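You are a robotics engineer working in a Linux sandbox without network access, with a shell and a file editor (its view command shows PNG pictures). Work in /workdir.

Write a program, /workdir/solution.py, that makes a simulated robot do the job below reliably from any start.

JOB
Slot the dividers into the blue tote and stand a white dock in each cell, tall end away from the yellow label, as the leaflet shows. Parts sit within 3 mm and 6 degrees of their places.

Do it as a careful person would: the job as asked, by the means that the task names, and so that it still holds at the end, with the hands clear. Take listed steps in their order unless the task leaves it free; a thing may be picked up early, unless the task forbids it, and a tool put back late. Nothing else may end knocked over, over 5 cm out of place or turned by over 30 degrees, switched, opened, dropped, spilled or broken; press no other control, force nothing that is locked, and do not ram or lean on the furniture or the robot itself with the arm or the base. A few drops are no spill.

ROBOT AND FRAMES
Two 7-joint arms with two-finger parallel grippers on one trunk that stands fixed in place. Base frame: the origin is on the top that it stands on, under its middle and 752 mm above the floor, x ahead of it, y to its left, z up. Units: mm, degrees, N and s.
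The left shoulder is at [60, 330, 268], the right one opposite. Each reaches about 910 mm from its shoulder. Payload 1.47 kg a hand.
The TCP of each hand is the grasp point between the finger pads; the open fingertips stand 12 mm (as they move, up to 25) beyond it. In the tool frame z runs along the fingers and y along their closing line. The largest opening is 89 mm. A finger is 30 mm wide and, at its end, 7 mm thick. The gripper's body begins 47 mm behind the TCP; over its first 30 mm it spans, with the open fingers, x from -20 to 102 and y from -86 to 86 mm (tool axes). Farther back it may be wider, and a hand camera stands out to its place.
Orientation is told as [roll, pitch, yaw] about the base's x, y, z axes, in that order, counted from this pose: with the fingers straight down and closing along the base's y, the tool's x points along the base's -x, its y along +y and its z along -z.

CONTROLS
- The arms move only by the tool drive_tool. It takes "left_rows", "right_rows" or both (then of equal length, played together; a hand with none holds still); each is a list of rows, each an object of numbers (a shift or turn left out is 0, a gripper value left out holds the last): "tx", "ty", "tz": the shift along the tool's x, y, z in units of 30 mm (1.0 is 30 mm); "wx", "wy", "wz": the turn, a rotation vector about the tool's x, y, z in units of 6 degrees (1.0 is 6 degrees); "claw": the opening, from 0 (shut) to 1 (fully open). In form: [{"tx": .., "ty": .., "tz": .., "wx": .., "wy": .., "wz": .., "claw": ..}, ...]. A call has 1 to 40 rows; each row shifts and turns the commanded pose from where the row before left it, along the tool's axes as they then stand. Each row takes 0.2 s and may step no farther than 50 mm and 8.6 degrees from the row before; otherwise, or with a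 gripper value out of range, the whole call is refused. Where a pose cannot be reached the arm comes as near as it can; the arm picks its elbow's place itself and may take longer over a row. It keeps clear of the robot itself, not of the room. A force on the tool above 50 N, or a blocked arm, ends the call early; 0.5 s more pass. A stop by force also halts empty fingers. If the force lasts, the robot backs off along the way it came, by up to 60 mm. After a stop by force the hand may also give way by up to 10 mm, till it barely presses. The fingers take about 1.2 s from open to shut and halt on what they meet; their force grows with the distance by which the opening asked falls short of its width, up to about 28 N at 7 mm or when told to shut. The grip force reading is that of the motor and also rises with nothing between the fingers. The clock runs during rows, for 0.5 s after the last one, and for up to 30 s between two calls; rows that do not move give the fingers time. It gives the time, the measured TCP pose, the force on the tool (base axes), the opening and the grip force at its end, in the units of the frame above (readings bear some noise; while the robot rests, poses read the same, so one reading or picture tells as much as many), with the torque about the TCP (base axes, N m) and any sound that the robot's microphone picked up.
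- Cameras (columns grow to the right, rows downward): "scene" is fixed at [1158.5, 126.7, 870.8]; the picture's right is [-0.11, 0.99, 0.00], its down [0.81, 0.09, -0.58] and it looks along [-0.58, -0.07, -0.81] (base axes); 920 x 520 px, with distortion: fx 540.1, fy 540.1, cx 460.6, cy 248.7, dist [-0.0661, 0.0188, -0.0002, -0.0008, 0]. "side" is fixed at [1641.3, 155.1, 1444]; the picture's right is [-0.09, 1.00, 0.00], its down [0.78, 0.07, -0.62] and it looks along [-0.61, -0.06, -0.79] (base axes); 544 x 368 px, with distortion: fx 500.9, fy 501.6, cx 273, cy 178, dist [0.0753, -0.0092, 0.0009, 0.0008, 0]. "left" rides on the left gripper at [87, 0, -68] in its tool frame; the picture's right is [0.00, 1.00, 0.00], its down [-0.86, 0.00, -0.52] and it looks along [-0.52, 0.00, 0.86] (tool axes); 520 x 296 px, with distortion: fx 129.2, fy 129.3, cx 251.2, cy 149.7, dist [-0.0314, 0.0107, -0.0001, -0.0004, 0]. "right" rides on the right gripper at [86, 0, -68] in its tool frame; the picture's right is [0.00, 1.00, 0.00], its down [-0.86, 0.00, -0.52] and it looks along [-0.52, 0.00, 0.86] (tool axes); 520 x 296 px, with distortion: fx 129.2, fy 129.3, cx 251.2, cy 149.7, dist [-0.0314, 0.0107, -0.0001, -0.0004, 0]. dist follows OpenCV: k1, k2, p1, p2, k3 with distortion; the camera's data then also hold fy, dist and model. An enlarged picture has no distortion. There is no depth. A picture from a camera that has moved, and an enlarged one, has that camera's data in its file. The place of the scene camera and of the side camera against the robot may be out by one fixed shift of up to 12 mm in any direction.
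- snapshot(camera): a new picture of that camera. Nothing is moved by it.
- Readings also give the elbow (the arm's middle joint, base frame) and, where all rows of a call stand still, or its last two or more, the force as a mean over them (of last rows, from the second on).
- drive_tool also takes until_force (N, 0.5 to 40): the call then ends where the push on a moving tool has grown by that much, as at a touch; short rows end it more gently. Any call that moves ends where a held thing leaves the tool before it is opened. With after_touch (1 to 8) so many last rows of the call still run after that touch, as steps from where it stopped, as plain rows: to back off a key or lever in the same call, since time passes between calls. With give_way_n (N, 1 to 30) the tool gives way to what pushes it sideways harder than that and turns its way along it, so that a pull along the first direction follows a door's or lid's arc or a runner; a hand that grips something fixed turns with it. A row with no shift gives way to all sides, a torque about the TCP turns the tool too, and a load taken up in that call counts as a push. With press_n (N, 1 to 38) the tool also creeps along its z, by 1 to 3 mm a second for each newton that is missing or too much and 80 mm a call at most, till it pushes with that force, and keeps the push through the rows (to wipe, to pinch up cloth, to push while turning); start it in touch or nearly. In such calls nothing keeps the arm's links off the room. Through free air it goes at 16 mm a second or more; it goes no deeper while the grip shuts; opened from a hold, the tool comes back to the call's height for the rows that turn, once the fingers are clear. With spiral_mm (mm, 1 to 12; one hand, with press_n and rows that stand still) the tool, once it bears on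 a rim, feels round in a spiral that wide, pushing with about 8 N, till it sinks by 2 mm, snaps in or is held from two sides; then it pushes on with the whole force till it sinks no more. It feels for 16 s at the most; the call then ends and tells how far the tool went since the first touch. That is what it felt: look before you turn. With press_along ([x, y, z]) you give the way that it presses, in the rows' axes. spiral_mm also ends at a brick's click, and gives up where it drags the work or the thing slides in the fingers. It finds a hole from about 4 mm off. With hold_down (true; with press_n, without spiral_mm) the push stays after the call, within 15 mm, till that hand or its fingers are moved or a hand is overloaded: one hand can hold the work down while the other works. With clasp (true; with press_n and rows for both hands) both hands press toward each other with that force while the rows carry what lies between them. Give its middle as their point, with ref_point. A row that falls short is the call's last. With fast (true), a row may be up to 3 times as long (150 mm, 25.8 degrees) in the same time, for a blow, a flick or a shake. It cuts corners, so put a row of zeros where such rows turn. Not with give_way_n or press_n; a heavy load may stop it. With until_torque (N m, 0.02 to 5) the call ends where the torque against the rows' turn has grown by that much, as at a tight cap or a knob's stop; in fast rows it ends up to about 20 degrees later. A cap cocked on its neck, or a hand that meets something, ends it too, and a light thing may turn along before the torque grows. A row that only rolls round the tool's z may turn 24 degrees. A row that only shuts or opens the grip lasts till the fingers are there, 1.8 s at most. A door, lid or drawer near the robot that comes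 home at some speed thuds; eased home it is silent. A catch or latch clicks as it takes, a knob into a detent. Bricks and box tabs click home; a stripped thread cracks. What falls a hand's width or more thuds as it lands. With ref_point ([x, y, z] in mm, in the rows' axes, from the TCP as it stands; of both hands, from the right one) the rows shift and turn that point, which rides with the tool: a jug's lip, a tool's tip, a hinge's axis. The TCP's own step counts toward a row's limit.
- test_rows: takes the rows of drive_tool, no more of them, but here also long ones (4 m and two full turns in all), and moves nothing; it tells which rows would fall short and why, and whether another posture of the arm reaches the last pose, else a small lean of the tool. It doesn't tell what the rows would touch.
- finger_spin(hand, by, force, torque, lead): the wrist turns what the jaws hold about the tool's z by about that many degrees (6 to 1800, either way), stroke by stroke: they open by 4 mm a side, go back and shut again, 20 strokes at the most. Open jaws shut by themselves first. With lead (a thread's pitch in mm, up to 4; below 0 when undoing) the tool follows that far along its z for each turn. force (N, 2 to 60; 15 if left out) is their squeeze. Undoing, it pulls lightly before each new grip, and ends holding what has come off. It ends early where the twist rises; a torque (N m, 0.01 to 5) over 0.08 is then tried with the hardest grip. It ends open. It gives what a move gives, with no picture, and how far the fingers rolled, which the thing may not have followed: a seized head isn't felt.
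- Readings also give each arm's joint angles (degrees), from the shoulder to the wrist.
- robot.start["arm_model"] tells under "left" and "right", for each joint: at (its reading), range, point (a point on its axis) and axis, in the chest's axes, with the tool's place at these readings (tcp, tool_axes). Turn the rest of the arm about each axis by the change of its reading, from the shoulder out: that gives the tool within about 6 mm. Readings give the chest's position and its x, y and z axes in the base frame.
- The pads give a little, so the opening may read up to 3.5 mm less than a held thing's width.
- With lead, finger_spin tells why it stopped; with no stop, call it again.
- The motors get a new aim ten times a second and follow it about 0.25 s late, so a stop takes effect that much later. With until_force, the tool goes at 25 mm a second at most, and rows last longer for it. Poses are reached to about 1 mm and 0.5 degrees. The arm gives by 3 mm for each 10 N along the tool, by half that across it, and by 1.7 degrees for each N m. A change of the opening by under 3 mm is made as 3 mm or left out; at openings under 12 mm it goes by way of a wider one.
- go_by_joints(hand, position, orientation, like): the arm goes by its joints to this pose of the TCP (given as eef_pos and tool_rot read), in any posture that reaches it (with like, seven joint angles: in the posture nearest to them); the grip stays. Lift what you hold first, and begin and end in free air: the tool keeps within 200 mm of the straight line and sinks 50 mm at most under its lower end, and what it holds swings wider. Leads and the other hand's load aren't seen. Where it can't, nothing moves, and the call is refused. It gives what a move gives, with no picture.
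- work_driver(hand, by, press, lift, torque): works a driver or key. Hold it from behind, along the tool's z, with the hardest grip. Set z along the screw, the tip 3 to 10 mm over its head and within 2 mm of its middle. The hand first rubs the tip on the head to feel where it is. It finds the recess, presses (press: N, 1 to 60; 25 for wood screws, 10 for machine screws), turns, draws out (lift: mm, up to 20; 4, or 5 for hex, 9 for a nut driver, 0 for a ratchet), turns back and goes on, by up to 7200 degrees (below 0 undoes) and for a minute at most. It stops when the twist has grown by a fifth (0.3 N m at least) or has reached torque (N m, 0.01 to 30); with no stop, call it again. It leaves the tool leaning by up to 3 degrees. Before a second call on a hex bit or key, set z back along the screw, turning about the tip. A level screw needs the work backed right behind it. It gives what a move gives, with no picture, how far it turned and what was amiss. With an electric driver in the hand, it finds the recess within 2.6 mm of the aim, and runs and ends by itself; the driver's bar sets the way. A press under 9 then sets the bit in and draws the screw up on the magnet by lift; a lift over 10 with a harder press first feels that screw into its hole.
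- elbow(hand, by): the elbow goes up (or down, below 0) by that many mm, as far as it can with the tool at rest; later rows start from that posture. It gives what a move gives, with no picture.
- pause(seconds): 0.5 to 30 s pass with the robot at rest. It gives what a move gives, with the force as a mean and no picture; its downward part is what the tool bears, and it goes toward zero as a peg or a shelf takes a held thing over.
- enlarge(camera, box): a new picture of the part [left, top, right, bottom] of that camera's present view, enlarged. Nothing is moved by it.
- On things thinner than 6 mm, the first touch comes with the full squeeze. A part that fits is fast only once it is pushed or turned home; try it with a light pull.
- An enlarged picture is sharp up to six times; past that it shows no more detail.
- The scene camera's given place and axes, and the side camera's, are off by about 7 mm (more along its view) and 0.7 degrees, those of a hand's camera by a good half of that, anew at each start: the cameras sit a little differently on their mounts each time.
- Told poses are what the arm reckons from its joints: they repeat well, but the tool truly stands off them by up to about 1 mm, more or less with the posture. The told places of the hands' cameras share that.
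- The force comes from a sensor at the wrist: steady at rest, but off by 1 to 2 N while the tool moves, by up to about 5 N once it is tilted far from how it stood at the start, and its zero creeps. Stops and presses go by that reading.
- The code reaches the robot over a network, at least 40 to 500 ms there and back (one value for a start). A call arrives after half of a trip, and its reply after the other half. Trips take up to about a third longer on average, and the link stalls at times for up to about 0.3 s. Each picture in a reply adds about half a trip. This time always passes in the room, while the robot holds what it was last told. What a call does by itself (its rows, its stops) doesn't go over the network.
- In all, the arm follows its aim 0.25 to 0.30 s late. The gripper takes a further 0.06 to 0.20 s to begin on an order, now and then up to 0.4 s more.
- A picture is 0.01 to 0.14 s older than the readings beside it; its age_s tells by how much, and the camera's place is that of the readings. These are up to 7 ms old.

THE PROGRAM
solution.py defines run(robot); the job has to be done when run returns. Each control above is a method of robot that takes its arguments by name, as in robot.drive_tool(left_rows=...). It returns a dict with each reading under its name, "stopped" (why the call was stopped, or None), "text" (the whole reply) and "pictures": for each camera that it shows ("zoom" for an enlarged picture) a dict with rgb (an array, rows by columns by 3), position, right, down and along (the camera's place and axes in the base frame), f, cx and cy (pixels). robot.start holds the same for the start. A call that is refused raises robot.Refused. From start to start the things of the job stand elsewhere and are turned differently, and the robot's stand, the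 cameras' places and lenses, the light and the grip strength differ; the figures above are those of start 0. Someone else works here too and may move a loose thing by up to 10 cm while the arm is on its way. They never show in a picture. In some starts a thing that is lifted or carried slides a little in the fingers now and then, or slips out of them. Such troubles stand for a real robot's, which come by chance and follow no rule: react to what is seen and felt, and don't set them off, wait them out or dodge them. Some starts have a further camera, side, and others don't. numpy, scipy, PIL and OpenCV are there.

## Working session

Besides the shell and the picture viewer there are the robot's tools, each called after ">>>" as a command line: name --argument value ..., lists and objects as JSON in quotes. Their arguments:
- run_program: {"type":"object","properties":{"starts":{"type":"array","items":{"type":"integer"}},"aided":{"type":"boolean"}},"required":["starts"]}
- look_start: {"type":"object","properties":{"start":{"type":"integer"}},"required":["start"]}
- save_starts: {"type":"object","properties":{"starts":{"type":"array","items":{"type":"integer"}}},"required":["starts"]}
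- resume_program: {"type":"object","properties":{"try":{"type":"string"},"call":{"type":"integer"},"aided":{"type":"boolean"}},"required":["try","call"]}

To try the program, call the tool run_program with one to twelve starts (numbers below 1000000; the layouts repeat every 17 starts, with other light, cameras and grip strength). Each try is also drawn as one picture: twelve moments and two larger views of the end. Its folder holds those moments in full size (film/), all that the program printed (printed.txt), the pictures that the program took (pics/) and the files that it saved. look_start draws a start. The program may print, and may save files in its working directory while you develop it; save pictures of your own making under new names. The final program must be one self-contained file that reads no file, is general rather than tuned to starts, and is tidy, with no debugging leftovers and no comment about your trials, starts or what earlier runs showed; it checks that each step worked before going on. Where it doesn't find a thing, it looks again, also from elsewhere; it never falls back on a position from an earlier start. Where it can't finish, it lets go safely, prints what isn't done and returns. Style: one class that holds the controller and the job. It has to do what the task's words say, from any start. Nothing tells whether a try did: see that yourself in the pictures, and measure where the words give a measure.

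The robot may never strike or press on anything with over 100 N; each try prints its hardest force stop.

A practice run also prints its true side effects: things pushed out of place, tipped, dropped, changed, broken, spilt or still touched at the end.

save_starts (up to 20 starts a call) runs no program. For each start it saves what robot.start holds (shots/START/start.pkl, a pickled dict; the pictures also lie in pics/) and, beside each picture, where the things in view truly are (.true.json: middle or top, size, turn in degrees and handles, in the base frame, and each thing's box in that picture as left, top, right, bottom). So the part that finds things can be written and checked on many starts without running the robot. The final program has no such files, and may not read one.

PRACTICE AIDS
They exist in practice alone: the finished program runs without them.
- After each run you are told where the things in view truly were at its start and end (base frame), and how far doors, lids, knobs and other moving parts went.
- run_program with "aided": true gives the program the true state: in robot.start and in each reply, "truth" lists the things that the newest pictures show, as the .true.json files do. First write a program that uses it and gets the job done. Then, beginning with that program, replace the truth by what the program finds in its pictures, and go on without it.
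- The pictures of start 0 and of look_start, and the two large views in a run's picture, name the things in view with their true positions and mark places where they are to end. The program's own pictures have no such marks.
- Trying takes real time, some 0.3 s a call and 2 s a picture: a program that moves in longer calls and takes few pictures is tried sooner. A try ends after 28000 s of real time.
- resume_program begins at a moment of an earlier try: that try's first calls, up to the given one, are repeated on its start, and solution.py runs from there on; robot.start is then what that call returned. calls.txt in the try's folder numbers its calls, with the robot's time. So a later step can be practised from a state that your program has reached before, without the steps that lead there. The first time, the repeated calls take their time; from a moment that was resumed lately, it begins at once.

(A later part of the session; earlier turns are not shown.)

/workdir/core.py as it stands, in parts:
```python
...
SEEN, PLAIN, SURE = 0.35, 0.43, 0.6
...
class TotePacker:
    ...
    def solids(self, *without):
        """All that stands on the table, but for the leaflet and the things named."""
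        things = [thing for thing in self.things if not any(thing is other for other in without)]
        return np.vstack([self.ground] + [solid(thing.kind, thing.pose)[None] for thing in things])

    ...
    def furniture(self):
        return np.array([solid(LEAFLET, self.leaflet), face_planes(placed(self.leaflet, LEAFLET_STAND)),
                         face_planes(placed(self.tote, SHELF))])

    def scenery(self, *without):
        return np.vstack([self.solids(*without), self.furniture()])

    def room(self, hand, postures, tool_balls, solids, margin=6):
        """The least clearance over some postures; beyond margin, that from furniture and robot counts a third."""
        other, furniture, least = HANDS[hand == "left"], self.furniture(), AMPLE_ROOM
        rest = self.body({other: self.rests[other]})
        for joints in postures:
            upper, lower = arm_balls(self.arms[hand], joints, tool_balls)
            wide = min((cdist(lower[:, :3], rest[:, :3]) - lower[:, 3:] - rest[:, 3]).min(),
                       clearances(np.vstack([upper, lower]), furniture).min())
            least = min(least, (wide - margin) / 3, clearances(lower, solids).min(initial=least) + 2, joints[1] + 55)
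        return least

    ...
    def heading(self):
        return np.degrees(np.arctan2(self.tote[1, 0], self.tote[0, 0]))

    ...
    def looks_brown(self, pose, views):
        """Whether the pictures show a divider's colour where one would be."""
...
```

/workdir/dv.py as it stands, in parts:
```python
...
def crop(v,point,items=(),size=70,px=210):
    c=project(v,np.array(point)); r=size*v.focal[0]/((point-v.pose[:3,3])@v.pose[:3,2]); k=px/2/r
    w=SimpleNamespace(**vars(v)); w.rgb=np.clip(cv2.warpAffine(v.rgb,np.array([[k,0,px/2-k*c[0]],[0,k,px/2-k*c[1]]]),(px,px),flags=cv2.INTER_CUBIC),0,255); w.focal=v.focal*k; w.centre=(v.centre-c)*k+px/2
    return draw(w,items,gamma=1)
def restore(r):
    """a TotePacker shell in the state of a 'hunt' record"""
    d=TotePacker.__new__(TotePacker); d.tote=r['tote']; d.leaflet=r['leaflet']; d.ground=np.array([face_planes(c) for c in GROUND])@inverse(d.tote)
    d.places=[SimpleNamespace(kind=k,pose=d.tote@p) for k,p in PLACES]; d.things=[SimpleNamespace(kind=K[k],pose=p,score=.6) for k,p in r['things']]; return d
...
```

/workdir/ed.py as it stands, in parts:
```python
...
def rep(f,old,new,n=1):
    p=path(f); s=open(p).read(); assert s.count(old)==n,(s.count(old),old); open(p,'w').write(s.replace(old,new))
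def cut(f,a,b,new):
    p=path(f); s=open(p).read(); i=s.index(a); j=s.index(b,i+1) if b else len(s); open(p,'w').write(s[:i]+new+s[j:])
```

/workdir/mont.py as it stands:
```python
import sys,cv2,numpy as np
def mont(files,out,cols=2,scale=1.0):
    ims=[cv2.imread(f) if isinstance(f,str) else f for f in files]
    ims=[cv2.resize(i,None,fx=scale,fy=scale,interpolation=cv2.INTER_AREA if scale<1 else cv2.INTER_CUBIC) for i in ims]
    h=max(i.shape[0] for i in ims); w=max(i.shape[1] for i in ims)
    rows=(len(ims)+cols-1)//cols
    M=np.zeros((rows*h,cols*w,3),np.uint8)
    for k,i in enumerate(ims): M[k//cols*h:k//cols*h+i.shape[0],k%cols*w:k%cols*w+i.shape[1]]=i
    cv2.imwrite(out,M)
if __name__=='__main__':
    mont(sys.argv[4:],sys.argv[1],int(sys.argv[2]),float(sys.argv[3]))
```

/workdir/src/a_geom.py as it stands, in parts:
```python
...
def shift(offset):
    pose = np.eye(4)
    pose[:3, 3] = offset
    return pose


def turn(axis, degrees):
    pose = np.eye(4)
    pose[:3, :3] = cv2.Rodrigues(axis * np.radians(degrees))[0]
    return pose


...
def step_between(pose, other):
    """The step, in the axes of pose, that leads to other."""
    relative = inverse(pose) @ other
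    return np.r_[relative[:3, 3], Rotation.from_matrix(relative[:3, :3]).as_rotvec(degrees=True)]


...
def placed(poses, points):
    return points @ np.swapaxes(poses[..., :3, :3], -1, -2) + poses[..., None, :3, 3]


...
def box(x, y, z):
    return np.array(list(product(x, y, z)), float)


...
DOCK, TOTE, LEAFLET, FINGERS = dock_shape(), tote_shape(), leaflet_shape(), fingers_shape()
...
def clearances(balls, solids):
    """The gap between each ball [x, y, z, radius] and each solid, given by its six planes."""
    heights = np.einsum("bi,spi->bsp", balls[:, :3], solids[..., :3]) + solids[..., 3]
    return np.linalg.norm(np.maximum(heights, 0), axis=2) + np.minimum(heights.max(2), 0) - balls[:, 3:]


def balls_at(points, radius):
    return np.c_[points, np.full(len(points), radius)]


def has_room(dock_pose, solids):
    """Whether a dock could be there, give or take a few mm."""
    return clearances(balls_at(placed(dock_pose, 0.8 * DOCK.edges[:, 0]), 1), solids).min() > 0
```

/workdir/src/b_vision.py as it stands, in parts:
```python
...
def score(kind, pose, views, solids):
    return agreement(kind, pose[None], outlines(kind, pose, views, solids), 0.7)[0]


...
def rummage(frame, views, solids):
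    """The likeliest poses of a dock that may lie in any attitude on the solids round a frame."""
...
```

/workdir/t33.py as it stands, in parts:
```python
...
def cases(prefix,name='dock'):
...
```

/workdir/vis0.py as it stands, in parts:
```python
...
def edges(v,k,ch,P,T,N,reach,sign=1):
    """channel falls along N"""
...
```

```bash
cd /workdir && cat src/f_job.py
```

```text
    # -------- keeping track of the parts

    def missing(self, kind):
        return sum(place.kind is kind for place in self.places) - sum(thing.kind is kind for thing in self.things)

    def forget(self, thing):
        self.things = [other for other in self.things if other is not thing]

    def fit(self, kind, pose, spread, views, *without):
        """The part that the views show near a pose, with a score that tells how plainly."""
        solids = self.scenery(*without)
        pose = polish(kind, search(kind, pose, spread, views, solids), spread, views, solids, pose)
        plainness = score(kind, pose, views, solids)
        flat = settled(kind, inverse(self.tote) @ pose)
        if flat is not None:
            pose = polish(kind, self.tote @ flat, level_spread(flat, 2, 2), views, solids)
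        return SimpleNamespace(kind=kind, pose=pose, score=plainness)

    def recognise(self, thing, spread, views):
        """A known part as the views show it, a dock either way round."""
        poses = lookalikes(DOCK, thing.pose) if thing.kind is DOCK else [thing.pose]
        return max((self.fit(thing.kind, pose, spread, views, thing) for pose in poses), key=lambda seen: seen.score)

    def looks_brown(self, pose, views):
        """Whether the pictures show a divider's colour where one would be."""
        points, values = placed(pose, box(np.linspace(-90, 90, 12), (0,), (-6, 6))), [[0]]
        for view in views:
            cast = redness(np.percentile(self.lenses[view.camera].rgb, 99, axis=(0, 1)))
            colours = sample(view.rgb, project(view, points[None]))[0]
            values.append(redness(colours[in_sight(view, points, self.ground)]) - cast)
        return np.percentile(np.hstack(values), 65) > 0.03

    def adopt(self, found):
        """Keeps the plainest of the known and the new parts, as far as there are so many and they have room."""
        ranks = [thing.score + 0.08 + self.seated(thing) for thing in self.things] + [thing.score for thing in found]
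        found, self.things = self.things + found, []
        for thing in (found[index] for index in np.argsort(ranks)[::-1]):
            core = balls_at(placed(thing.pose, 0.6 * thing.kind.corners), 3)
            taken = (clearances(core, self.solids()[len(self.ground):]) < 0).any(1).mean() > 0.3
            if self.missing(thing.kind) and not taken:
                self.things.append(thing)

    def detect(self, kind, frame, views, fallen):
        """The unknown parts of one kind that the views show round a frame, either upright or fallen."""
        solids, found = self.scenery(), []
        if fallen and kind is DOCK:
            guesses = rummage(frame, views, solids)
        else:
            guesses = chain(*(match(kind, frame @ attitudes(kind, fallen), view, 220, 8) for view in views[:2]))
        for guess in guesses:
            if any(other.kind is kind and other.score > SURE and apart(other.pose, guess)[0] < 10
                   for other in found + self.things):
                continue
            if fallen and kind is not DOCK:
                guess = locate(kind, guess, [10, 10, 10, 12, 5, 5], views, solids)
            for pose in lookalikes(kind, guess) if fallen or kind is DOCK else [guess]:
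                seen = self.fit(kind, pose, [4, 4, 3, 3, 3, 3], views)
                if seen.score > SEEN and (has_room(seen.pose, solids) if kind is DOCK else self.looks_brown(seen.pose, views)):
                    found.append(seen)
        return found

    def survey(self, point, thorough):
        """The parts that show round a point from several sides; if thorough, also parts that have fallen over."""
        frame = shift([*point[:2], self.tote[2, 3]]) @ turn(Z, self.heading())
        region, views = placed(frame, box((-130, 130), (-190, 190), (20,))), []
        for heading in (0, 90, 180, -90) if thorough else (0, 180):
            views.append(self.view(self.go_look(frame[:3, 3], 220, self.heading() + heading), region))
        views += [self.view(camera, region) for camera in self.fixed_cameras]
        for thing in self.things:
            if np.linalg.norm(thing.pose[:2, 3] - point[:2]) < 150:
                if self.fit(thing.kind, thing.pose, np.full(6, 1.5), views, thing).score < 0.8 * SEEN:
                    self.forget(thing)
        found = []
        for kind in filter(self.missing, KINDS):
            upright = self.detect(kind, frame, views, False)
            found += upright
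            if thorough and not any(thing.score > SURE for thing in upright):
                found += self.detect(kind, frame, views, True)
        return found

    def find_parts(self, hints):
        """Looks round until every part shows plainly, first at the hints; in the end fainter ones will do."""
        near = list(placed(self.tote, box((-250, 250), (10,), (0,))))
        far = list(placed(self.tote, box((0, -330, 330), (-110, 130), (0,))))
        faint = []
        for point, thorough in [*product(hints, (True,)), *product(near + far, (False,)), *product(far + near, (True,))]:
            if any(map(self.missing, KINDS)):
                found = self.survey(point, thorough)
                self.adopt([thing for thing in found if thing.score > PLAIN])
                faint += [thing for thing in found if thing.score <= PLAIN]
        self.adopt(faint)

    def seated(self, thing):
        return any(fills(thing, place) for place in self.places)

    def open_places(self):
        return [place for place in self.places if not any(fills(thing, place) for thing in self.things)]

    # -------- planning

    def approach(self, hand, thing, pose, opening):
        """The cost of bringing the tool to a pose, with the postures behind it and above it; or None."""
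        arm, balls, solids = self.arms[hand], hand_balls(min(opening, WIDEST)), self.solids(thing)
        if (pose[2, 2] > -0.45 or np.linalg.norm(pose[:3, 3] - 247 * pose[:3, 2] - arm.points[0]) > 725
                or clearances(moved_balls(pose, balls), solids).min() < -2):
            return None
        best = None
        for swivel in (0, -30, 30):
            postures = [posture(arm, pose, swivel)]
            if postures[0] is not None:
                postures += [solve(arm, stop, postures[0]) for stop in
                             (pose @ shift(-20 * Z), pose @ shift(-HOVER * Z), shift(HOVER * Z) @ pose)]
            if any(joints is None for joints in postures) or near_singular(postures):
                continue
            room = self.room(hand, postures, balls, solids, MARGIN)
            cost = abs(swivel) / 60 + (AMPLE_ROOM - room) ** 2 / 5
            if room > 0 and (best is None or cost < best.cost):
                best = SimpleNamespace(cost=cost, behind=postures[2], above=postures[3])
        return best

    def plan(self, thing, grasps, targets):
        """The cheapest way to carry a thing to one of the target poses, or None."""
        best = None
        for hold, hand in product(sorted(grasps, key=lambda hold: hold.cost), HANDS):
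            if best and best.cost <= hold.cost:
                break
            start = thing.pose @ hold.start
            failures = sum(max(apart(start, failed)) < 8 for failed in self.failed_grips)
            taking = self.approach(hand, thing, start, hold.opening)
            for target in targets if taking else ():
                leaving = self.approach(hand, thing, target @ hold.held, release_opening(hold.width))
                if leaving:
                    swing = np.abs(taking.above - leaving.above).max() + np.abs(taking.above - self.joints(hand))[1]
                    cost = hold.cost + taking.cost + leaving.cost + swing / 200 + 8 * failures
                    if best is None or cost < best.cost:
                        best = SimpleNamespace(cost=cost, thing=thing, hand=hand, hold=hold, target=target,
                                               taking=taking, leaving=leaving)
        return best

    def spots(self, thing, poses):
        """Those of some poses in the tote's frame where there is room for a thing, the nearest first."""
        skin = balls_at(thing.kind.edges[:, 0], 10 if thing.kind is DOCK else -1)
        solids = self.solids(thing)[len(LEVELS):]
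        return sorted((pose for pose in self.tote @ poses if clearances(moved_balls(pose, skin), solids).min() > 0),
                      key=lambda pose: apart(thing.pose, pose)[0])

    def plan_aside(self, thing):
        """A way to put a thing where, and as, it can be taken for seating; or a dock from its top on to its end."""
        goal = next(place for place in self.open_places() if place.kind is thing.kind)
        origin, useful = thing.pose, []
        for thing.pose in self.spots(thing, DOCK_SPOTS if thing.kind is DOCK else DIVIDER_SPOTS):
            if len(useful) < 20 and self.plan_seating(thing, goal, 2 if thing.kind is DOCK else None):
                useful.append(thing.pose)
        thing.pose, grasps = origin, moving_grasps(thing.kind, origin)
        plan = self.plan(thing, grasps, useful)
        if plan is None and thing.kind is DOCK and origin[2, 2] < -0.35:
            return self.plan(thing, grasps, self.spots(thing, DOCK_SPOTS @ shift(8 * Z) @ turn(X, -94))[:20])
        return plan

    def plan_seating(self, thing, place, choice=None):
        grasps = sorted(seating_grasps(thing.kind, thing.pose), key=lambda hold: hold.cost)[:choice]
        return self.plan(thing, grasps, twins(thing.kind, shift(DOCK_RELEASE * (thing.kind is DOCK) * Z) @ place.pose))

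    def plan_next(self, place):
        """The next carry toward filling a place, or None. What lies in the tote goes first, then what is nearest."""
        def urgency(thing):
            inside = np.abs(step_between(self.tote, thing.pose)[:2]).max() < 125
            return not inside, min(np.linalg.norm(thing.pose[:3, 3] - arm.points[0]) for arm in self.arms.values())

        loose = sorted((thing for thing in self.things if thing.kind is place.kind and not self.seated(thing)),
                       key=urgency)
        for _, group in groupby(loose, key=lambda thing: urgency(thing)[0]):
            group = list(group)
            for plan in chain((self.plan_seating(thing, place) for thing in group), map(self.plan_aside, group)):
                if plan:
                    return plan
        return None

    def plan_leaflet(self, place):
        """Where the leaflet has to stand for the next carry to become possible."""
        origin = self.leaflet
        try:
            for offset in (0, 130, -130, 190, -190):
                self.leaflet = self.leaflet_home @ shift(offset * X)
                way = np.linspace(placed(origin, LEAFLET.edges[:, 0]), placed(self.leaflet, LEAFLET.edges[:, 0]), 8)
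                if (clearances(balls_at(np.vstack(way), 4), self.solids()[len(LEVELS):]).min() > 0
                        and clearances(self.trunk, self.furniture()).min() > 0 and self.plan_next(place)):
                    return self.leaflet
        finally:
            self.leaflet = origin
        self.things = [thing for thing in self.things if self.seated(thing)]
        raise RuntimeError(f"no {place.kind.name} can be taken")

    # -------- carrying

    def check_load(self):
        """Raises if what was held is no longer between the fingers."""
        if self.load and ("left the tool" in str(self.readings["stopped"])
                          or self.opening(self.load.hand) < 0.55 * self.load.hold.width):
            thing, self.load = self.load.thing, None
            self.forget(thing)
            raise RuntimeError(f"a {thing.kind.name} slipped out")

    def pick(self, plan):
        hand, thing, hold = plan.hand, plan.thing, plan.hold
        self.reach(hand, plan.taking.behind)
        self.set_jaws(hand, hold.opening + 30)
        views = [self.view(hand, placed(thing.pose, 1.3 * thing.kind.corners))]
        seen = self.recognise(thing, level_spread(thing.pose, 3, 2), views)
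        if seen.score < SEEN:
            self.forget(thing)
            raise RuntimeError(f"a {thing.kind.name} is not where it was")
        turned, thing.pose = apart(thing.pose, seen.pose)[1] > 15, seen.pose
        if turned:
            raise RuntimeError(f"a {thing.kind.name} stands another way round than it seemed to")
        start = thing.pose @ hold.start
        self.set_jaws(hand, hold.opening)
        self.glide(hand, start @ shift(-(HOVER - 15) * Z))
        self.glide(hand, start, pace=4, force=6)
        if apart(self.tool(hand), start)[0] < 4:
            if hold.draw:
                self.set_jaws(hand, 12)
                self.glide(hand, start @ shift(-hold.draw * Z), pace=1.5)
            self.set_jaws(hand, 0)
        if abs(self.opening(hand) - hold.width) > 0.8 + 0.2 * hold.width:
            self.failed_grips.append(start)
            self.forget(thing)
            self.let_go(hand, hold.opening)
            raise RuntimeError(f"a {thing.kind.name} could not be gripped")
        plan.grip, self.load = hold.held, plan
        self.glide(hand, shift(HOVER * Z) @ self.tool(hand))
        self.check_load()

    def tote_views(self, hand, kind, pose):
        """Close views of a part at the tote, each set right by the tote's rim."""
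        points = np.vstack([placed(pose, kind.corners), placed(self.tote, TOTE.corners[1::2])])
        views = [self.view(camera, points) for camera in [hand] + self.fixed_cameras]
        for view in views:
            self.anchor(view, TOTE, self.tote, [1, 1, 1, 0.3, 0.3, 0.3])
        close = self.view(hand, placed(pose, 1.2 * kind.corners))
        close.pose = views[0].pose
        return [close] + views[1:]

    def line_up(self, goal):
        """Moves the load to a pose in free air, by where the pictures show it to be in the fingers."""
        load = self.load
        for _ in range(3):
            self.glide(load.hand, goal @ load.grip)
            self.check_load()
            load.thing.pose = self.tool(load.hand) @ inverse(load.grip)
            views = self.tote_views(load.hand, load.thing.kind, load.thing.pose)
            seen = self.fit(load.thing.kind, load.thing.pose, slide_spread(load.grip), views, load.thing)
            grip = inverse(seen.pose) @ self.tool(load.hand)
            if seen.score > SEEN and max(apart(grip, load.hold.held)) < 15 and self.can_glide(load.hand, goal @ grip):
                load.grip = grip
            if corner_gap(seen.kind, seen.pose, goal) < 1.2:
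                break
        self.glide(load.hand, goal @ load.grip)

    def lower(self, target):
        """Lowers the load on to a target pose, and tells whether it came down there."""
        load = self.load
        rise = 8 + max(0, self.tote[2, 3] + RIM - lowest(load.thing.kind, target))
        self.line_up(shift(rise * Z) @ target)
        self.glide(load.hand, shift(-1.5 * Z) @ target @ load.grip, pace=3, force=8)
        short = self.tool(load.hand)[2, 3] - (target @ load.grip)[2, 3]
        if short > 8:
            self.check_load()
            self.glide(load.hand, shift((rise - short) * Z) @ self.tool(load.hand))
        return short <= 8

    def let_go(self, hand, opening):
        self.load = None
        self.set_jaws(hand, opening)
        self.glide(hand, self.tool(hand) @ shift(-HOVER * Z))

    def put(self, plan):
        """Sets the load down at its target, or else where it came from, and sees how it stands."""
        hand, thing, origin, target = plan.hand, plan.thing, plan.thing.pose, plan.target
        self.travel(hand, plan.leaving.above)
        if not any(self.lower(target) for _ in range(3)):
            target = origin
            self.glide(hand, skeleton(self.arms[hand], plan.leaving.above)[0])
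            self.travel(hand, plan.taking.above)
            self.lower(origin)
        self.let_go(hand, release_opening(self.opening(hand)))
        thing.pose = target
        views = self.tote_views(hand, thing.kind, target)
        seen = self.recognise(thing, [2 if thing.kind is DOCK else 0.3, 2, 3, 1, 1, 2], views)
        thing.pose = seen.pose
        if seen.score < SEEN or corner_gap(thing.kind, seen.pose, target) > 8:
            self.forget(thing)
            raise RuntimeError(f"a {thing.kind.name} did not stay as it was put")

    def move_leaflet(self, goal):
        """Takes the leaflet by its top edge and moves it along its length, barely off the table."""
        ways = [(self.approach(hand, None, self.leaflet @ hold.held, hold.opening), hand, hold)
                for hand, hold in product(HANDS, leaflet_grasps())]
        ways = [(way, hand, hold) for way, hand, hold in ways
                if way and solve(self.arms[hand], goal @ hold.held, way.behind) is not None]
        if not ways:
            raise RuntimeError("the leaflet is out of reach")
        way, hand, hold = min(ways, key=lambda choice: choice[0].cost + choice[2].cost + abs(choice[0].behind[6]) / 90)
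        self.reach(hand, way.behind)
        self.set_jaws(hand, hold.opening)
        if self.glide(hand, self.leaflet @ hold.held, force=4):
            self.set_jaws(hand, 0)
            for stop in (shift(4 * Z) @ self.leaflet, shift(4 * Z) @ goal, goal):
                self.glide(hand, stop @ hold.held)
            self.leaflet = self.tool(hand) @ inverse(hold.held)
        self.let_go(hand, hold.opening)
        self.park(hand)
        self.find_leaflet([self.view(camera) for camera in self.lenses])

    # -------- the job

    def free_hands(self):
        """Sets down what is still held, and lifts the hands off the work."""
        if self.load:
            hand, thing = self.load.hand, self.load.thing
            self.glide(hand, shift(-self.tool(hand)[2, 3] * Z) @ self.tool(hand), pace=4, force=4)
            self.let_go(hand, release_opening(self.opening(hand)))
            self.forget(thing)
        for hand in HANDS:
            if self.tool(hand)[2, 3] < 110:
                self.glide(hand, shift((120 - self.tool(hand)[2, 3]) * Z) @ self.tool(hand))

    def pack(self):
        hints, setbacks = [], 0
        for _ in range(90):
            try:
                if not self.places:
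                    self.find_workplace()
                if setbacks or not self.things:
                    self.find_parts(hints)
                if not self.open_places():
                    return
                plan = self.plan_next(self.open_places()[0])
                if plan:
                    self.pick(plan)
                    self.put(plan)
                    hints, setbacks = [], 0
                else:
                    self.move_leaflet(self.plan_leaflet(self.open_places()[0]))
            except (RuntimeError, self.robot.Refused) as setback:
                print(f"Setback: {setback}.")
                lower_hand = min((self.tool(hand)[:3, 3] for hand in HANDS), key=lambda point: point[2])
                hints = [lower_hand] if len(self.things) == len(self.places) - 1 else []
                self.free_hands()
                setbacks += 1
                if setbacks > 7:
                    return

    def run(self):
        self.pack()
        for _ in range(3):
            if self.places and corner_gap(LEAFLET, self.leaflet, self.leaflet_home) > 20:
                with suppress(RuntimeError, self.robot.Refused):
                    self.move_leaflet(self.leaflet_home)
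        for hand in HANDS:
            with suppress(RuntimeError, self.robot.Refused):
                self.park(hand)
        undone = [place.kind.name for place in self.open_places()] if self.places else ["everything"]
        print("Not in place: " + ", ".join(undone) + "." if undone else "The tote is packed.")


def run(robot):
    TotePacker(robot).run()
```

```bash
cd /workdir && cat dev.py build.sh t34.py ed.py lg.py
```

```text
# ================= DEV ONLY
import sys, pickle, time, traceback, resource
np.set_printoptions(precision=1, suppress=True, linewidth=200)
DROPS, MAX_SURVEYS = [], 30
def slim(v):
    d = dict(vars(v)); d['cache'] = {}; d['rgb'] = cv2.imencode('.png', v.rgb.astype(np.uint8))[1]; return d
class Dev(TotePacker):
    def __init__(s, robot):
        s.rec = []; s.n = 0; s.t0 = time.time(); s.depth = 0; s.vs = {}
        s.last = []; s.surveys = 0; s.fresh = True; s.random = np.random.default_rng(int(robot.start['pictures']['scene']['rgb'].sum()))
        s.rates = DROPS and DROPS[s.random.integers(len(DROPS))]; super().__init__(robot)
    def loc(s, p): return step_between(s.tote, p) if s.tote is not None else step_between(np.eye(4), p)
    def call(s, control, **a):
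        s.n += 1
        try: r = super().call(control, **a)
        except s.robot.Refused as e:
            print('REFUSED', s.n, control, e); raise
        if r.get('stopped'): print('  stop', s.n, control, r['stopped'][:60], *[np.array(s.readings[h + '_wrist_force']) for h in HANDS if h + '_rows' in a])
        if control == 'go_by_joints':
            d = s.joints(a['hand']) - a['like']
            if np.abs(d).max() > 16: print('  like off', s.n, np.array(a['like']), d)
        return r
    def err(s, kind, pose):
        T = [t for t in s.readings.get('truth') or [] if kind.name in t['name']]
        if not T: return ''
        t = min(T, key=lambda t: np.linalg.norm(t['centre'] - pose[:3, 3]))
        y = np.degrees(np.arctan2(pose[1, 0], pose[0, 0])); m = 360 if kind is DOCK else 180
        return 'ERR %s yaw %.1f tilt %.0f/%s' % ((pose[:3, 3] - t['centre']) @ s.tote[:3, :3], (y - t['yaw'] + m / 2) % m - m / 2, np.degrees(np.arccos(np.clip(pose[2, 2], -1, 1))), t['tilt'])
    def keep(s, views):
        for v in views:
            if not hasattr(v, 'id'): v.id = len(s.vs); s.vs[v.id] = slim(v)
        return [v.id for v in views]
    def fit(s, kind, pose, spread, views, *without):
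        r = super().fit(kind, pose, spread, views, *without); who = [f.name for f in traceback.extract_stack() if f.name in ('pick', 'put', 'line_up', 'survey', 'inspect')][-1]
        s.rec.append(dict(who=who, n=s.n, kind=kind.name, pose=pose, spread=spread, views=s.keep(views), solids=s.solids(*without).astype(np.float32), out=r.pose, score=r.score, truth=s.readings.get('truth'), tote=s.tote))
        if who == 'line_up': print('  fit', len(s.rec) - 1, who, kind.name, '%.2f' % r.score, 'moved', step_between(pose, r.pose), s.err(kind, r.pose))
        return r
    def anchor(s, view, kind, pose, spread, *a):
        if kind is FINGERS: view.fingers = 1
        p = view.pose; r = super().anchor(view, kind, pose, spread, *a); d = step_between(pose, view.pose @ inverse(p) @ pose)
        if r < .45 or spread[0] > 2 or np.abs(d[:2]).max() > 1.8: print('    anchor', view.camera, kind.name, d, '%.2f' % r, s.keep([view]))
        return r
    def adopt(s, found):
        old = s.things; super().adopt(found); has = lambda t, L: any(t is o for o in L)
        for t in s.things:
            if not has(t, old): print('  adopt', t.kind.name, '%.2f' % t.score, s.loc(t.pose), s.err(t.kind, t.pose))
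        for t in old:
            if not has(t, s.things): print('  replaced', t.kind.name, '%.2f' % t.score, s.loc(t.pose))
        rest = sorted((f for f in found if all(np.linalg.norm(f.pose[:3, 3] - t.pose[:3, 3]) > 20 for t in s.things)), key=lambda f: -f.score)
        for f in rest[:2]: print('  other', f.kind.name, '%.2f' % f.score, s.loc(f.pose))
    def recognise(s, thing, spread, views):
        n = len(s.rec); r = super().recognise(thing, spread, views); i = max(range(n, len(s.rec)), key=lambda i: s.rec[i]['score'])
        print('  fit', i, s.rec[i]['who'], r.kind.name, '%.2f' % r.score, 'alt %.2f' % min(q['score'] for q in s.rec[n:]), 'moved', step_between(thing.pose, r.pose), s.err(r.kind, r.pose)); return r
    def forget(s, t): print('  forget', t.kind.name, s.loc(t.pose)); super().forget(t)
    def view(s, *a):
        v = super().view(*a); s.last = s.last[-9:] + [v]; return v
    def survey(s, point, fallen):
        s.surveys += 1; assert s.surveys <= MAX_SURVEYS
        print('SURVEY', s.n, s.loc(shift(point))[:3], fallen, 'real %.0f' % (time.time() - s.t0)); s.last = []; r = super().survey(point, fallen)
        T = [t for t in s.readings.get('truth') or [] if all(np.linalg.norm(t['centre'] - o.pose[:3, 3]) > 6 for o in s.things)]
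        if len(T) < 4: print('  LOST', len(s.rec), [(t['name'][:5], s.loc(shift(t['centre']) @ turn(Z, t['yaw']))[[0, 1, 2, 5]].round().tolist(), t['tilt']) for t in T])
        s.rec.append(dict(who='hunt', kind='', score=0, point=point, fallen=fallen, views=s.keep([v for v in s.last if not hasattr(v, 'fingers')]), things=[(t.kind.name, t.pose) for t in s.things], lost=T, truth=s.readings.get('truth'), tote=s.tote, leaflet=s.leaflet))
        return r
    def put(s, p):
        if DROPS and not getattr(p.thing, 'odd', 0) and s.random.random() < s.rates[p.thing.kind is DOCK] and s.fresh:
            a = s.joints(p.hand); s.travel(p.hand, a + s.random.uniform(0.05, .85) * (p.leaving.above - a)); s.fresh = False
            w = unit((p.target - s.tool(p.hand))[:3, 3] * [1, 1, 0]) @ s.tool(p.hand)[:3, :3] * .9; print('  DROP', s.n)
            s.call('drive_tool', **{p.hand + '_rows': [dict(tx=w[0], ty=w[1], tz=w[2], claw=min(1, (s.opening(p.hand) + 20) / WIDEST))] * 3}); s.set_jaws(p.hand, 0); s.check_load()
        super().put(p); s.surveys = 0; s.fresh = s.seated(p.thing)
    def find_workplace(s):
        super().find_workplace(); print('TOTE', step_between(np.eye(4), s.tote), 'leaflet', s.loc(s.leaflet), s.mounts)
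    def move_leaflet(s, g):
        print('LEAFLET', s.n, s.loc(s.leaflet), '->', s.loc(g)); super().move_leaflet(g); print('  now', s.n, s.loc(s.leaflet))
    def pick(s, p):
        print('PICK', s.n, p.thing.kind.name, p.hand, 'cost %.1f %.1f %.1f' % (p.hold.cost, p.taking.cost, p.leaving.cost), s.loc(p.thing.pose), '->', s.loc(p.target)[[0, 1, 2, 5]], 'lean %.0f' % np.degrees(np.arccos(-(p.thing.pose @ p.hold.start)[2, 2] * .999999)), 'w', p.hold.width, 't', s.readings['t'], 'real %.0f' % (time.time() - s.t0), 'cpu %.0f' % time.process_time(), 'rss', resource.getrusage(0).ru_maxrss // 1000)
        super().pick(p); print('  opening', s.opening(p.hand))
    def lower(s, target):
        l = s.load; r = super().lower(target); print('  lower', r, (s.tool(l.hand) - target @ l.grip)[:3, 3] @ s.tote[:3, :3], 'opening', s.opening(l.hand), np.array(s.readings[l.hand + '_wrist_force'])); return r
def run(robot):
    sys.stdout = open('log.txt', 'w', buffering=1); d = Dev(robot); print('LIMITS', [resource.getrlimit(k) for k in (resource.RLIMIT_AS, resource.RLIMIT_CPU, resource.RLIMIT_DATA)])
    try: d.run()
    except Exception: traceback.print_exc(file=sys.stdout)
    print('END calls', d.n, 't', d.readings['t'], 'real %.0f' % (time.time() - d.t0), 'cpu %.0f' % time.process_time(), 'rss', resource.getrusage(0).ru_maxrss // 1000)
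    pickle.dump((d.rec, d.vs), open('log.pkl', 'wb')); sys.stdout.close(); sys.stdout = sys.__stdout__
#!/bin/sh
# build.sh [extra files...] : core.py = all parts; solution.py = core + extras (dev.py for logging)
cd /workdir; cat src/*.py > core.py; cat core.py "$@" > solution.py; python3 -c "import solution"
"""offline detection on logged hunts: t34.py RUN name [only indices]"""
from t33 import *
from multiprocessing import Pool
def tilt(p): return np.degrees(np.arccos(np.clip(p[2,2],-1,1)))
def job(a):
    run,i,name=a; rec,V=load(run); r=rec[i]; views=[V[k] for k in r['views']]; L=[t for t in r['lost'] if name in t['name']]; d=restore(r); t=time.time()
    d.lenses={c:pic(run,'000_'+c,c) for c in {v.camera for v in views}}; kind=next(k for k in KINDS if k.name in L[0]['name'])
    frame=shift([*r['point'][:2],d.tote[2,3]])@turn(Z,d.heading()); up=d.detect(kind,frame,views,False); f=sorted(up+(d.detect(kind,frame,views,True) if L[0]['tilt'] not in(0,1,2,179,180) else []),key=lambda t:-t.score)
    b=f[0] if f else SimpleNamespace(pose=np.eye(4),score=0); T=min(L,key=lambda t:np.linalg.norm(t['centre']-b.pose[:3,3])); c=np.array(T['centre']); tl=180-T['tilt'] if kind is CROSS else T['tilt']
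    alt=[x for x in f if min(corner_gap(kind,p,x.pose) for p in twins(kind,b.pose))>12]; ok=np.abs(b.pose[:3,3]-c).max()<4 and abs(tilt(b.pose)-tl)<7
    print('OK ' if ok else 'BAD',run[4:],i,kind.name[:5],step_between(frame,shift(c))[:3].round(),'up %.2f best %.2f alt %.2f'%(max([t.score for t in up]+[0]),b.score,alt[0].score if alt else 0),b.pose[:3,3]-c,'tilt %.0f/%d'%(tilt(b.pose),tl),'%.0fs'%(time.time()-t),flush=True)
    return [] if ok else [crop(v,c,[(kind,b.pose,d.scenery(),(0,0,255))],60 if kind is DOCK else 125,200) for v in views[:5]]
if __name__=='__main__':
    A=[(run,i,n) for n in sys.argv[2].split(',') for p in sys.argv[1].split(',') for run,i,r,views,L in cases(p,n) if len(sys.argv)<4 or f'{run[9:]}:{i}' in sys.argv[3:]]
    with Pool(2) as p: ims=sum(p.map(job,A,1),[])
    if ims: mont(ims[:25],'v/a.png',5,1)
"""tiny edit helper: rep(file, old, new), cut(file, start_marker, end_marker, new)"""
def path(f): import glob; return glob.glob(f'/workdir/src/{f}_*.py')[0] if len(f)==1 else f
def rep(f,old,new,n=1):
    p=path(f); s=open(p).read(); assert s.count(old)==n,(s.count(old),old); open(p,'w').write(s.replace(old,new))
def cut(f,a,b,new):
    p=path(f); s=open(p).read(); i=s.index(a); j=s.index(b,i+1) if b else len(s); open(p,'w').write(s[:i]+new+s[j:])
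"""compact digest of dev logs: python3 lg.py RUNGLOB"""
import sys,glob,re,numpy as np
np.set_printoptions(precision=1,suppress=True,linewidth=200)
for f in sorted(glob.glob(f'runs/{sys.argv[1]}*/log.txt')):
    L=open(f).read().split('\n'); print('=====',f.split('/')[1],L[-3][:90],L[-2]); st={}; last=None; n=0
    for l in L:
        m=re.match(r'\s+(?:fit (\d+) )?(pick|put|line_up|adopt|inspect) (dock|long|cross)\D*? ([-\d.]+) .*ERR \[(.*?)\] yaw (\S+)',l); bad=False
        if m:
            e=np.r_[np.array(m[5].split(),float),float(m[6])]; k=(m[2],m[3]=='dock'); far=np.abs(e[:2]).max()>30
            st.setdefault(k,[]).append(np.r_[float(m[4]),e*(not far)]); bad=float(m[4])<.43 or (not far and (np.abs(e)>[2.5,2.5,3.5,5]).any())
        if (bad or re.match(r'Setback|REFUSED|Trace|\w+Error|LEAF|  now|  forget|  replaced|  like|  lower False|  LOST|Assert',l) or ('  stop' in l and 'changed' not in l)) and l!=last:
            n+=1
            if n<=(int(sys.argv[2]) if len(sys.argv)>2 else 12): print(re.sub(r'\s+',' ',l)[:170])
            last=l
    print(' | '.join('%s%s %d min %.2f max %s'%(k[0],'D' if k[1] else '',len(v),np.min(v,0)[0],np.abs(v).max(0)[1:]) for k,v in st.items()))
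```

```bash
cd /workdir && cat t33.py dv.py | head -80; ls runs | tail -40
```

```text
from dv import *
def cases(prefix,name='dock'):
    for run in runs(prefix):
        try: rec,V=load(run)
        except Exception: continue
        done=set()
        for i,r in enumerate(rec):
            if r['who']=='hunt' and len(r['views'])>4:
                L=[t for t in r['lost'] if name in t['name']]; key=tuple(tuple(t['centre']) for t in L)
                if L and key not in done: done.add(key); yield run,i,r,[V[k] for k in r['views']],L
def blobs(d,point,views):
    pitch=3; xs,ys=(np.arange(-240,240,pitch)+c for c in point[:2]); grid=np.dstack([*np.meshgrid(xs,ys),np.full((len(ys),len(xs)),d.tote[2,3]+42)]); maps=[]
    for v in views[:4]:
        flat=np.log(sample(cv2.GaussianBlur(channel(v,'white'),(0,0),1),project(v,grid)).clip(0)+60).astype(np.float32)
        maps.append(cv2.morphologyEx(cv2.GaussianBlur(flat,(0,0),1),cv2.MORPH_TOPHAT,cv2.getStructuringElement(cv2.MORPH_ELLIPSE,(19,19))))
    return grid,maps
if __name__=='__main__':
  ims=[]
  for run,i,r,views,L in cases('017'):
    d=restore(r); print(run,i,[(step_between(d.tote,shift(t['centre']))[:3],t['tilt']) for t in L],np.linalg.norm((L[0]['centre']-r['point'])[:2])); grid,maps=blobs(d,r['point'],views)
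    a=np.mean([sample(v.rgb,project(v,grid)) for v in views[:4]],0)[:,:,::-1].astype(np.uint8); m=cv2.GaussianBlur(np.min(maps,0),(0,0),4)
    b=cv2.applyColorMap((m*500).clip(0,255).astype(np.uint8),cv2.COLORMAP_TURBO); c=((L[0]['centre'][:2]-grid[0,0,:2])/3).astype(int); cv2.drawMarker(b,tuple(c.tolist()),(255,255,255),0,5)
    ims+=[cv2.resize(x,None,fx=2,fy=2) for x in (a,b)]
  mont(ims[::2]+ims[1::2],'v/a.png',len(ims)//2,1)
"""offline helpers for dev logs"""
from core import *
import pickle,sys,glob,time
from mont import mont
np.set_printoptions(precision=1,suppress=True,linewidth=200)
K={k.name:k for k in (DOCK,LONG,CROSS,TOTE)}
def load(run):
    rec,vs=pickle.load(open(glob.glob(f'runs/{run}/log.pkl')[0],'rb'))
    class V(dict):
        def __missing__(s,i):
            d=dict(vs[i]); d['rgb']=cv2.imdecode(d['rgb'],1).astype(np.float32); d['cache']={}; s[i]=SimpleNamespace(**d); return s[i]
    return rec,V()
def pic(run,name,cam,mount=np.zeros(6)):
    import json
    j=json.load(open(f'runs/{run}/pics/{name}.json')); j['rgb']=cv2.imread(f'runs/{run}/pics/{name}.png')[:,:,::-1]; return make_view(j,cam,mount,NO_BALLS)
def draw(v,items=(),sc=1,gamma=0.8):
    im=cv2.resize((255*(v.rgb[:,:,::-1]/255)**gamma).astype(np.uint8),None,fx=sc,fy=sc,interpolation=cv2.INTER_CUBIC)
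    for kind,pose,solids,col in items:
        for p in outline(kind,pose,v,solids).pixels: cv2.circle(im,tuple(int(x) for x in ((p+.5)*sc-.5).round()),1,col,-1)
    return im
def show(rec,V,ids,cols=3,w=520,out='v/a.png',only=None):
    ims=[]
    for i in ids:
        r=rec[i]
        for k in r['views'][:only]: ims.append(draw(V[k],[(K[r['kind']],r['out'],r['solids'],(0,0,255))],w/V[k].rgb.shape[1])[:int(w*.6)])
    mont(ims,out,cols,1)
def true_tote(rec):
    T=np.array([t['centre'] for t in rec[0]['truth'] if 'divider' in t['name']]); A=np.array([[-240,64],[-240,102],[-240,140],[240,64],[240,102.]])
    a,b=(A-A.mean(0))@[1,1j],(T[:,:2]-T[:,:2].mean(0))@[1,1j]; F=turn(Z,np.degrees(np.angle((b*a.conj()).sum()))); F[:3,3]=T.mean(0)-F[:3,:3]@np.r_[A.mean(0),17]; return F
def names(run,suffix):
    import os
    return sorted((n[:-4] for n in os.listdir(f'runs/{run}/pics') if n.endswith(suffix+'.png')),key=lambda n:int(n.split('_')[0]))
def runs(prefix): return sorted((p[5:] for p in glob.glob(f'runs/{prefix}_*')),key=lambda p:int(p.split('start')[1]))
def crop(v,point,items=(),size=70,px=210):
    c=project(v,np.array(point)); r=size*v.focal[0]/((point-v.pose[:3,3])@v.pose[:3,2]); k=px/2/r
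    w=SimpleNamespace(**vars(v)); w.rgb=np.clip(cv2.warpAffine(v.rgb,np.array([[k,0,px/2-k*c[0]],[0,k,px/2-k*c[1]]]),(px,px),flags=cv2.INTER_CUBIC),0,255); w.focal=v.focal*k; w.centre=(v.centre-c)*k+px/2
    return draw(w,items,gamma=1)
def restore(r):
    """a TotePacker shell in the state of a 'hunt' record"""
    d=TotePacker.__new__(TotePacker); d.tote=r['tote']; d.leaflet=r['leaflet']; d.ground=np.array([face_planes(c) for c in GROUND])@inverse(d.tote)
    d.places=[SimpleNamespace(kind=k,pose=d.tote@p) for k,p in PLACES]; d.things=[SimpleNamespace(kind=K[k],pose=p,score=.6) for k,p in r['things']]; return d
if __name__=='__main__':
    rec,V=load(sys.argv[1]); show(rec,V,[int(i) for i in sys.argv[3:]],int(sys.argv[2]))
def final_tote(T,F):
    """frame from the five seated dividers"""
    P=[]
    for t in T:
        if 'divider' in t['name']:
            q=(inverse(F)@np.r_[t['centre'],1])[:3]; pl=min((p[:3,3] for k,p in PLACES if k.name in t['name']),key=lambda p:np.linalg.norm(p-q))
            if np.linalg.norm(pl-q)<5: P.append(q-pl)
    return F@shift(np.mean(P,0)) if len(P)==5 else None
013_start0
014_start0
014_start9
015_start1
015_start10
015_start11
015_start12
015_start2
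015_start3
015_start4
015_start5
015_start6
015_start7
015_start8
015_start9
016_start3
017_start10
017_start13
017_start14
017_start15
017_start16
017_start17
017_start18
017_start2
017_start20
018_start13
018_start14
018_start15
018_start16
018_start17
018_start18
018_start19
018_start21
018_start22
018_start23
018_start24
018_start27
019_start18
020_start18
021_start18
```

View /workdir/v/a.png

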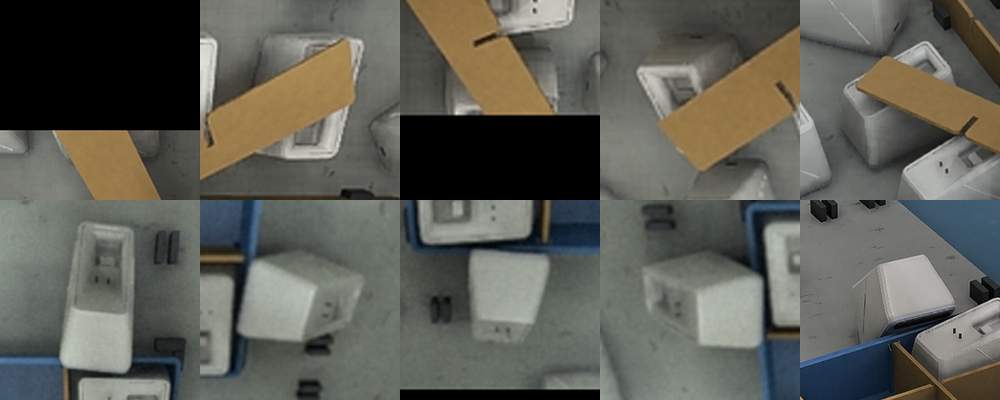

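```bash
cd /workdir && cat > t35.py <<'E'
from t33 import *
for run,i,r,views,L in cases('017'):
    if run!='017_start14': continue
    d=restore(r); frame=shift([*r['point'][:2],d.tote[2,3]])@turn(Z,d.heading()); S=d.scenery(); print(i,L,step_between(frame,shift(L[0]['centre']))[:3], 'mid clearance', clearances(balls_at(np.array([L[0]['centre']],float),26),S).min())
    t=time.time()
    for p in rummage(frame,views,S):
        print(p[:3,3]-L[0]['centre'],np.degrees(np.arccos(p[2,2])),score(DOCK,p,views,S),clearances(balls_at(placed(p, 0.8 * DOCK.edges[:, 0]), 1), S).min())
    print(time.time()-t); break
E
OMP_NUM_THREADS=1 python3 t35.py
```

```text
264 [{'name': 'white charging dock', 'centre': [414.0, 217.0, 46.0], 'size': [44.0, 66.0, 48.0], 'yaw': 134.0, 'tilt': 52, 'foot_top_z': [5.0, 87.0]}] [-81.5  -1.3  39. ] mid clearance 4.482852105546442
[-141.2   85.2  -38.1] 36.9594705025778 0.744838243212302 -16.476965371143834
[-141.    85.1  -36.8] 34.561236307982284 0.7444054093961817 -14.894035865826012
[-141.    85.3  -37.7] 36.376970739018766 0.7438600647487136 -16.081383481005
[-141.4   85.3  -40.9] 42.24535000928421 0.7419163432611114 -19.455302133752635
[-146.9   73.6  -23.7] 97.7832479096746 0.7096587973705267 -4.422023949294128
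[-139.9   86.3  -35.9] 121.14777187254413 0.6254756556659019 -9.344887301159215
60.3200101852417
```

```bash
cd /workdir && rm -f v/a.png && cat > t35.py <<'E'
from t33 import *
for run,i,r,views,L in cases('017'):
    if run!='017_start14': continue
    d=restore(r); c=np.array(L[0]['centre'])+[-143,80,-30]; print(step_between(d.tote,shift(c)), step_between(d.tote,d.leaflet))
    mont([crop(v,c,[(LEAFLET,d.leaflet,d.solids(),(0,0,255))],70,200) for v in views],'v/a.png',6,1); break
E
OMP_NUM_THREADS=1 python3 t35.py
```

```text
[-166.4  221.9    9.    -0.    -0.   -49.9] [ 20.  205.9  -9.   -0.   -0.    4.9]
```

View /workdir/v/a.png

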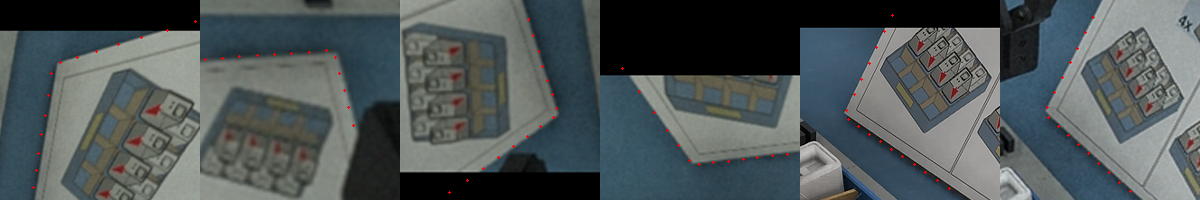

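```bash
cd /workdir && python3 - <<'E'
from ed import *
cut('e','    def scenery','    def room','')
rep('f','solids = self.scenery(*without)','solids = self.solids(*without)')
rep('f','solids, found = self.scenery(), []','solids, found = self.solids(), []')
rep('f','''                if seen.score > SEEN and (has_room(seen.pose, solids) if kind is DOCK else self.looks_brown(seen.pose, views)):
''','''                if seen.score > SEEN and self.credible(seen, views):
''')
cut('f','    def looks_brown','        for view in views:','''    def credible(self, thing, views):
        """Whether a dock has room where it seems to be, or a divider has a divider's colour."""
        if thing.kind is DOCK:
            return has_room(thing.pose, np.vstack([self.solids(), self.furniture()]))
        points, values = placed(thing.pose, box(np.linspace(-90, 90, 12), (0,), (-6, 6))), [[0]]
''')
rep('f','''            if thorough and not any(thing.score > SURE for thing in upright):''','''            if thorough and not (kind is DOCK and any(thing.score > SURE for thing in upright)):''')
rep('t34.py','d.scenery()','d.solids()')
E
./build.sh dev.py; rm -f v/a.png; OMP_NUM_THREADS=1 python3 t34.py 017 dock,divider
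```

```text
BAD start13 165 dock [-156.  -47.   23.] up 0.00 best 0.00 alt 0.00 [-362.  -63.  -32.] tilt 0/0 3s
OK  start2 181 dock [-84. -40.  47.] up 0.00 best 0.71 alt 0.37 [0.1 1.1 2. ] tilt 33/34 66s
OK  start14 264 dock [-82.  -1.  39.] up 0.00 best 0.50 alt 0.41 [ 0.3 -0.5  1.5] tilt 51/52 67s
OK  start13 165 long  [-65.  -6.  47.] up 0.66 best 0.86 alt 0.73 [-0.3 -0.1 -0.9] tilt 82/83 28s
OK  start16 135 long  [-4. -4. 24.] up 0.69 best 0.86 alt 0.74 [0.7 0.  0.5] tilt 105/107 24s
OK  start15 187 dock [-88.  34.  23.] up 0.00 best 0.59 alt 0.52 [-0.6 -0.4  0.8] tilt 78/81 62s
OK  start18 145 long  [-71.  10.  37.] up 0.00 best 0.84 alt 0.71 [-0.1 -0.6  0.8] tilt 89/90 29s
OK  start18 226 long  [-16. -16.  40.] up 0.00 best 0.89 alt 0.76 [-0.4 -0.6  0.2] tilt 88/90 28s
```

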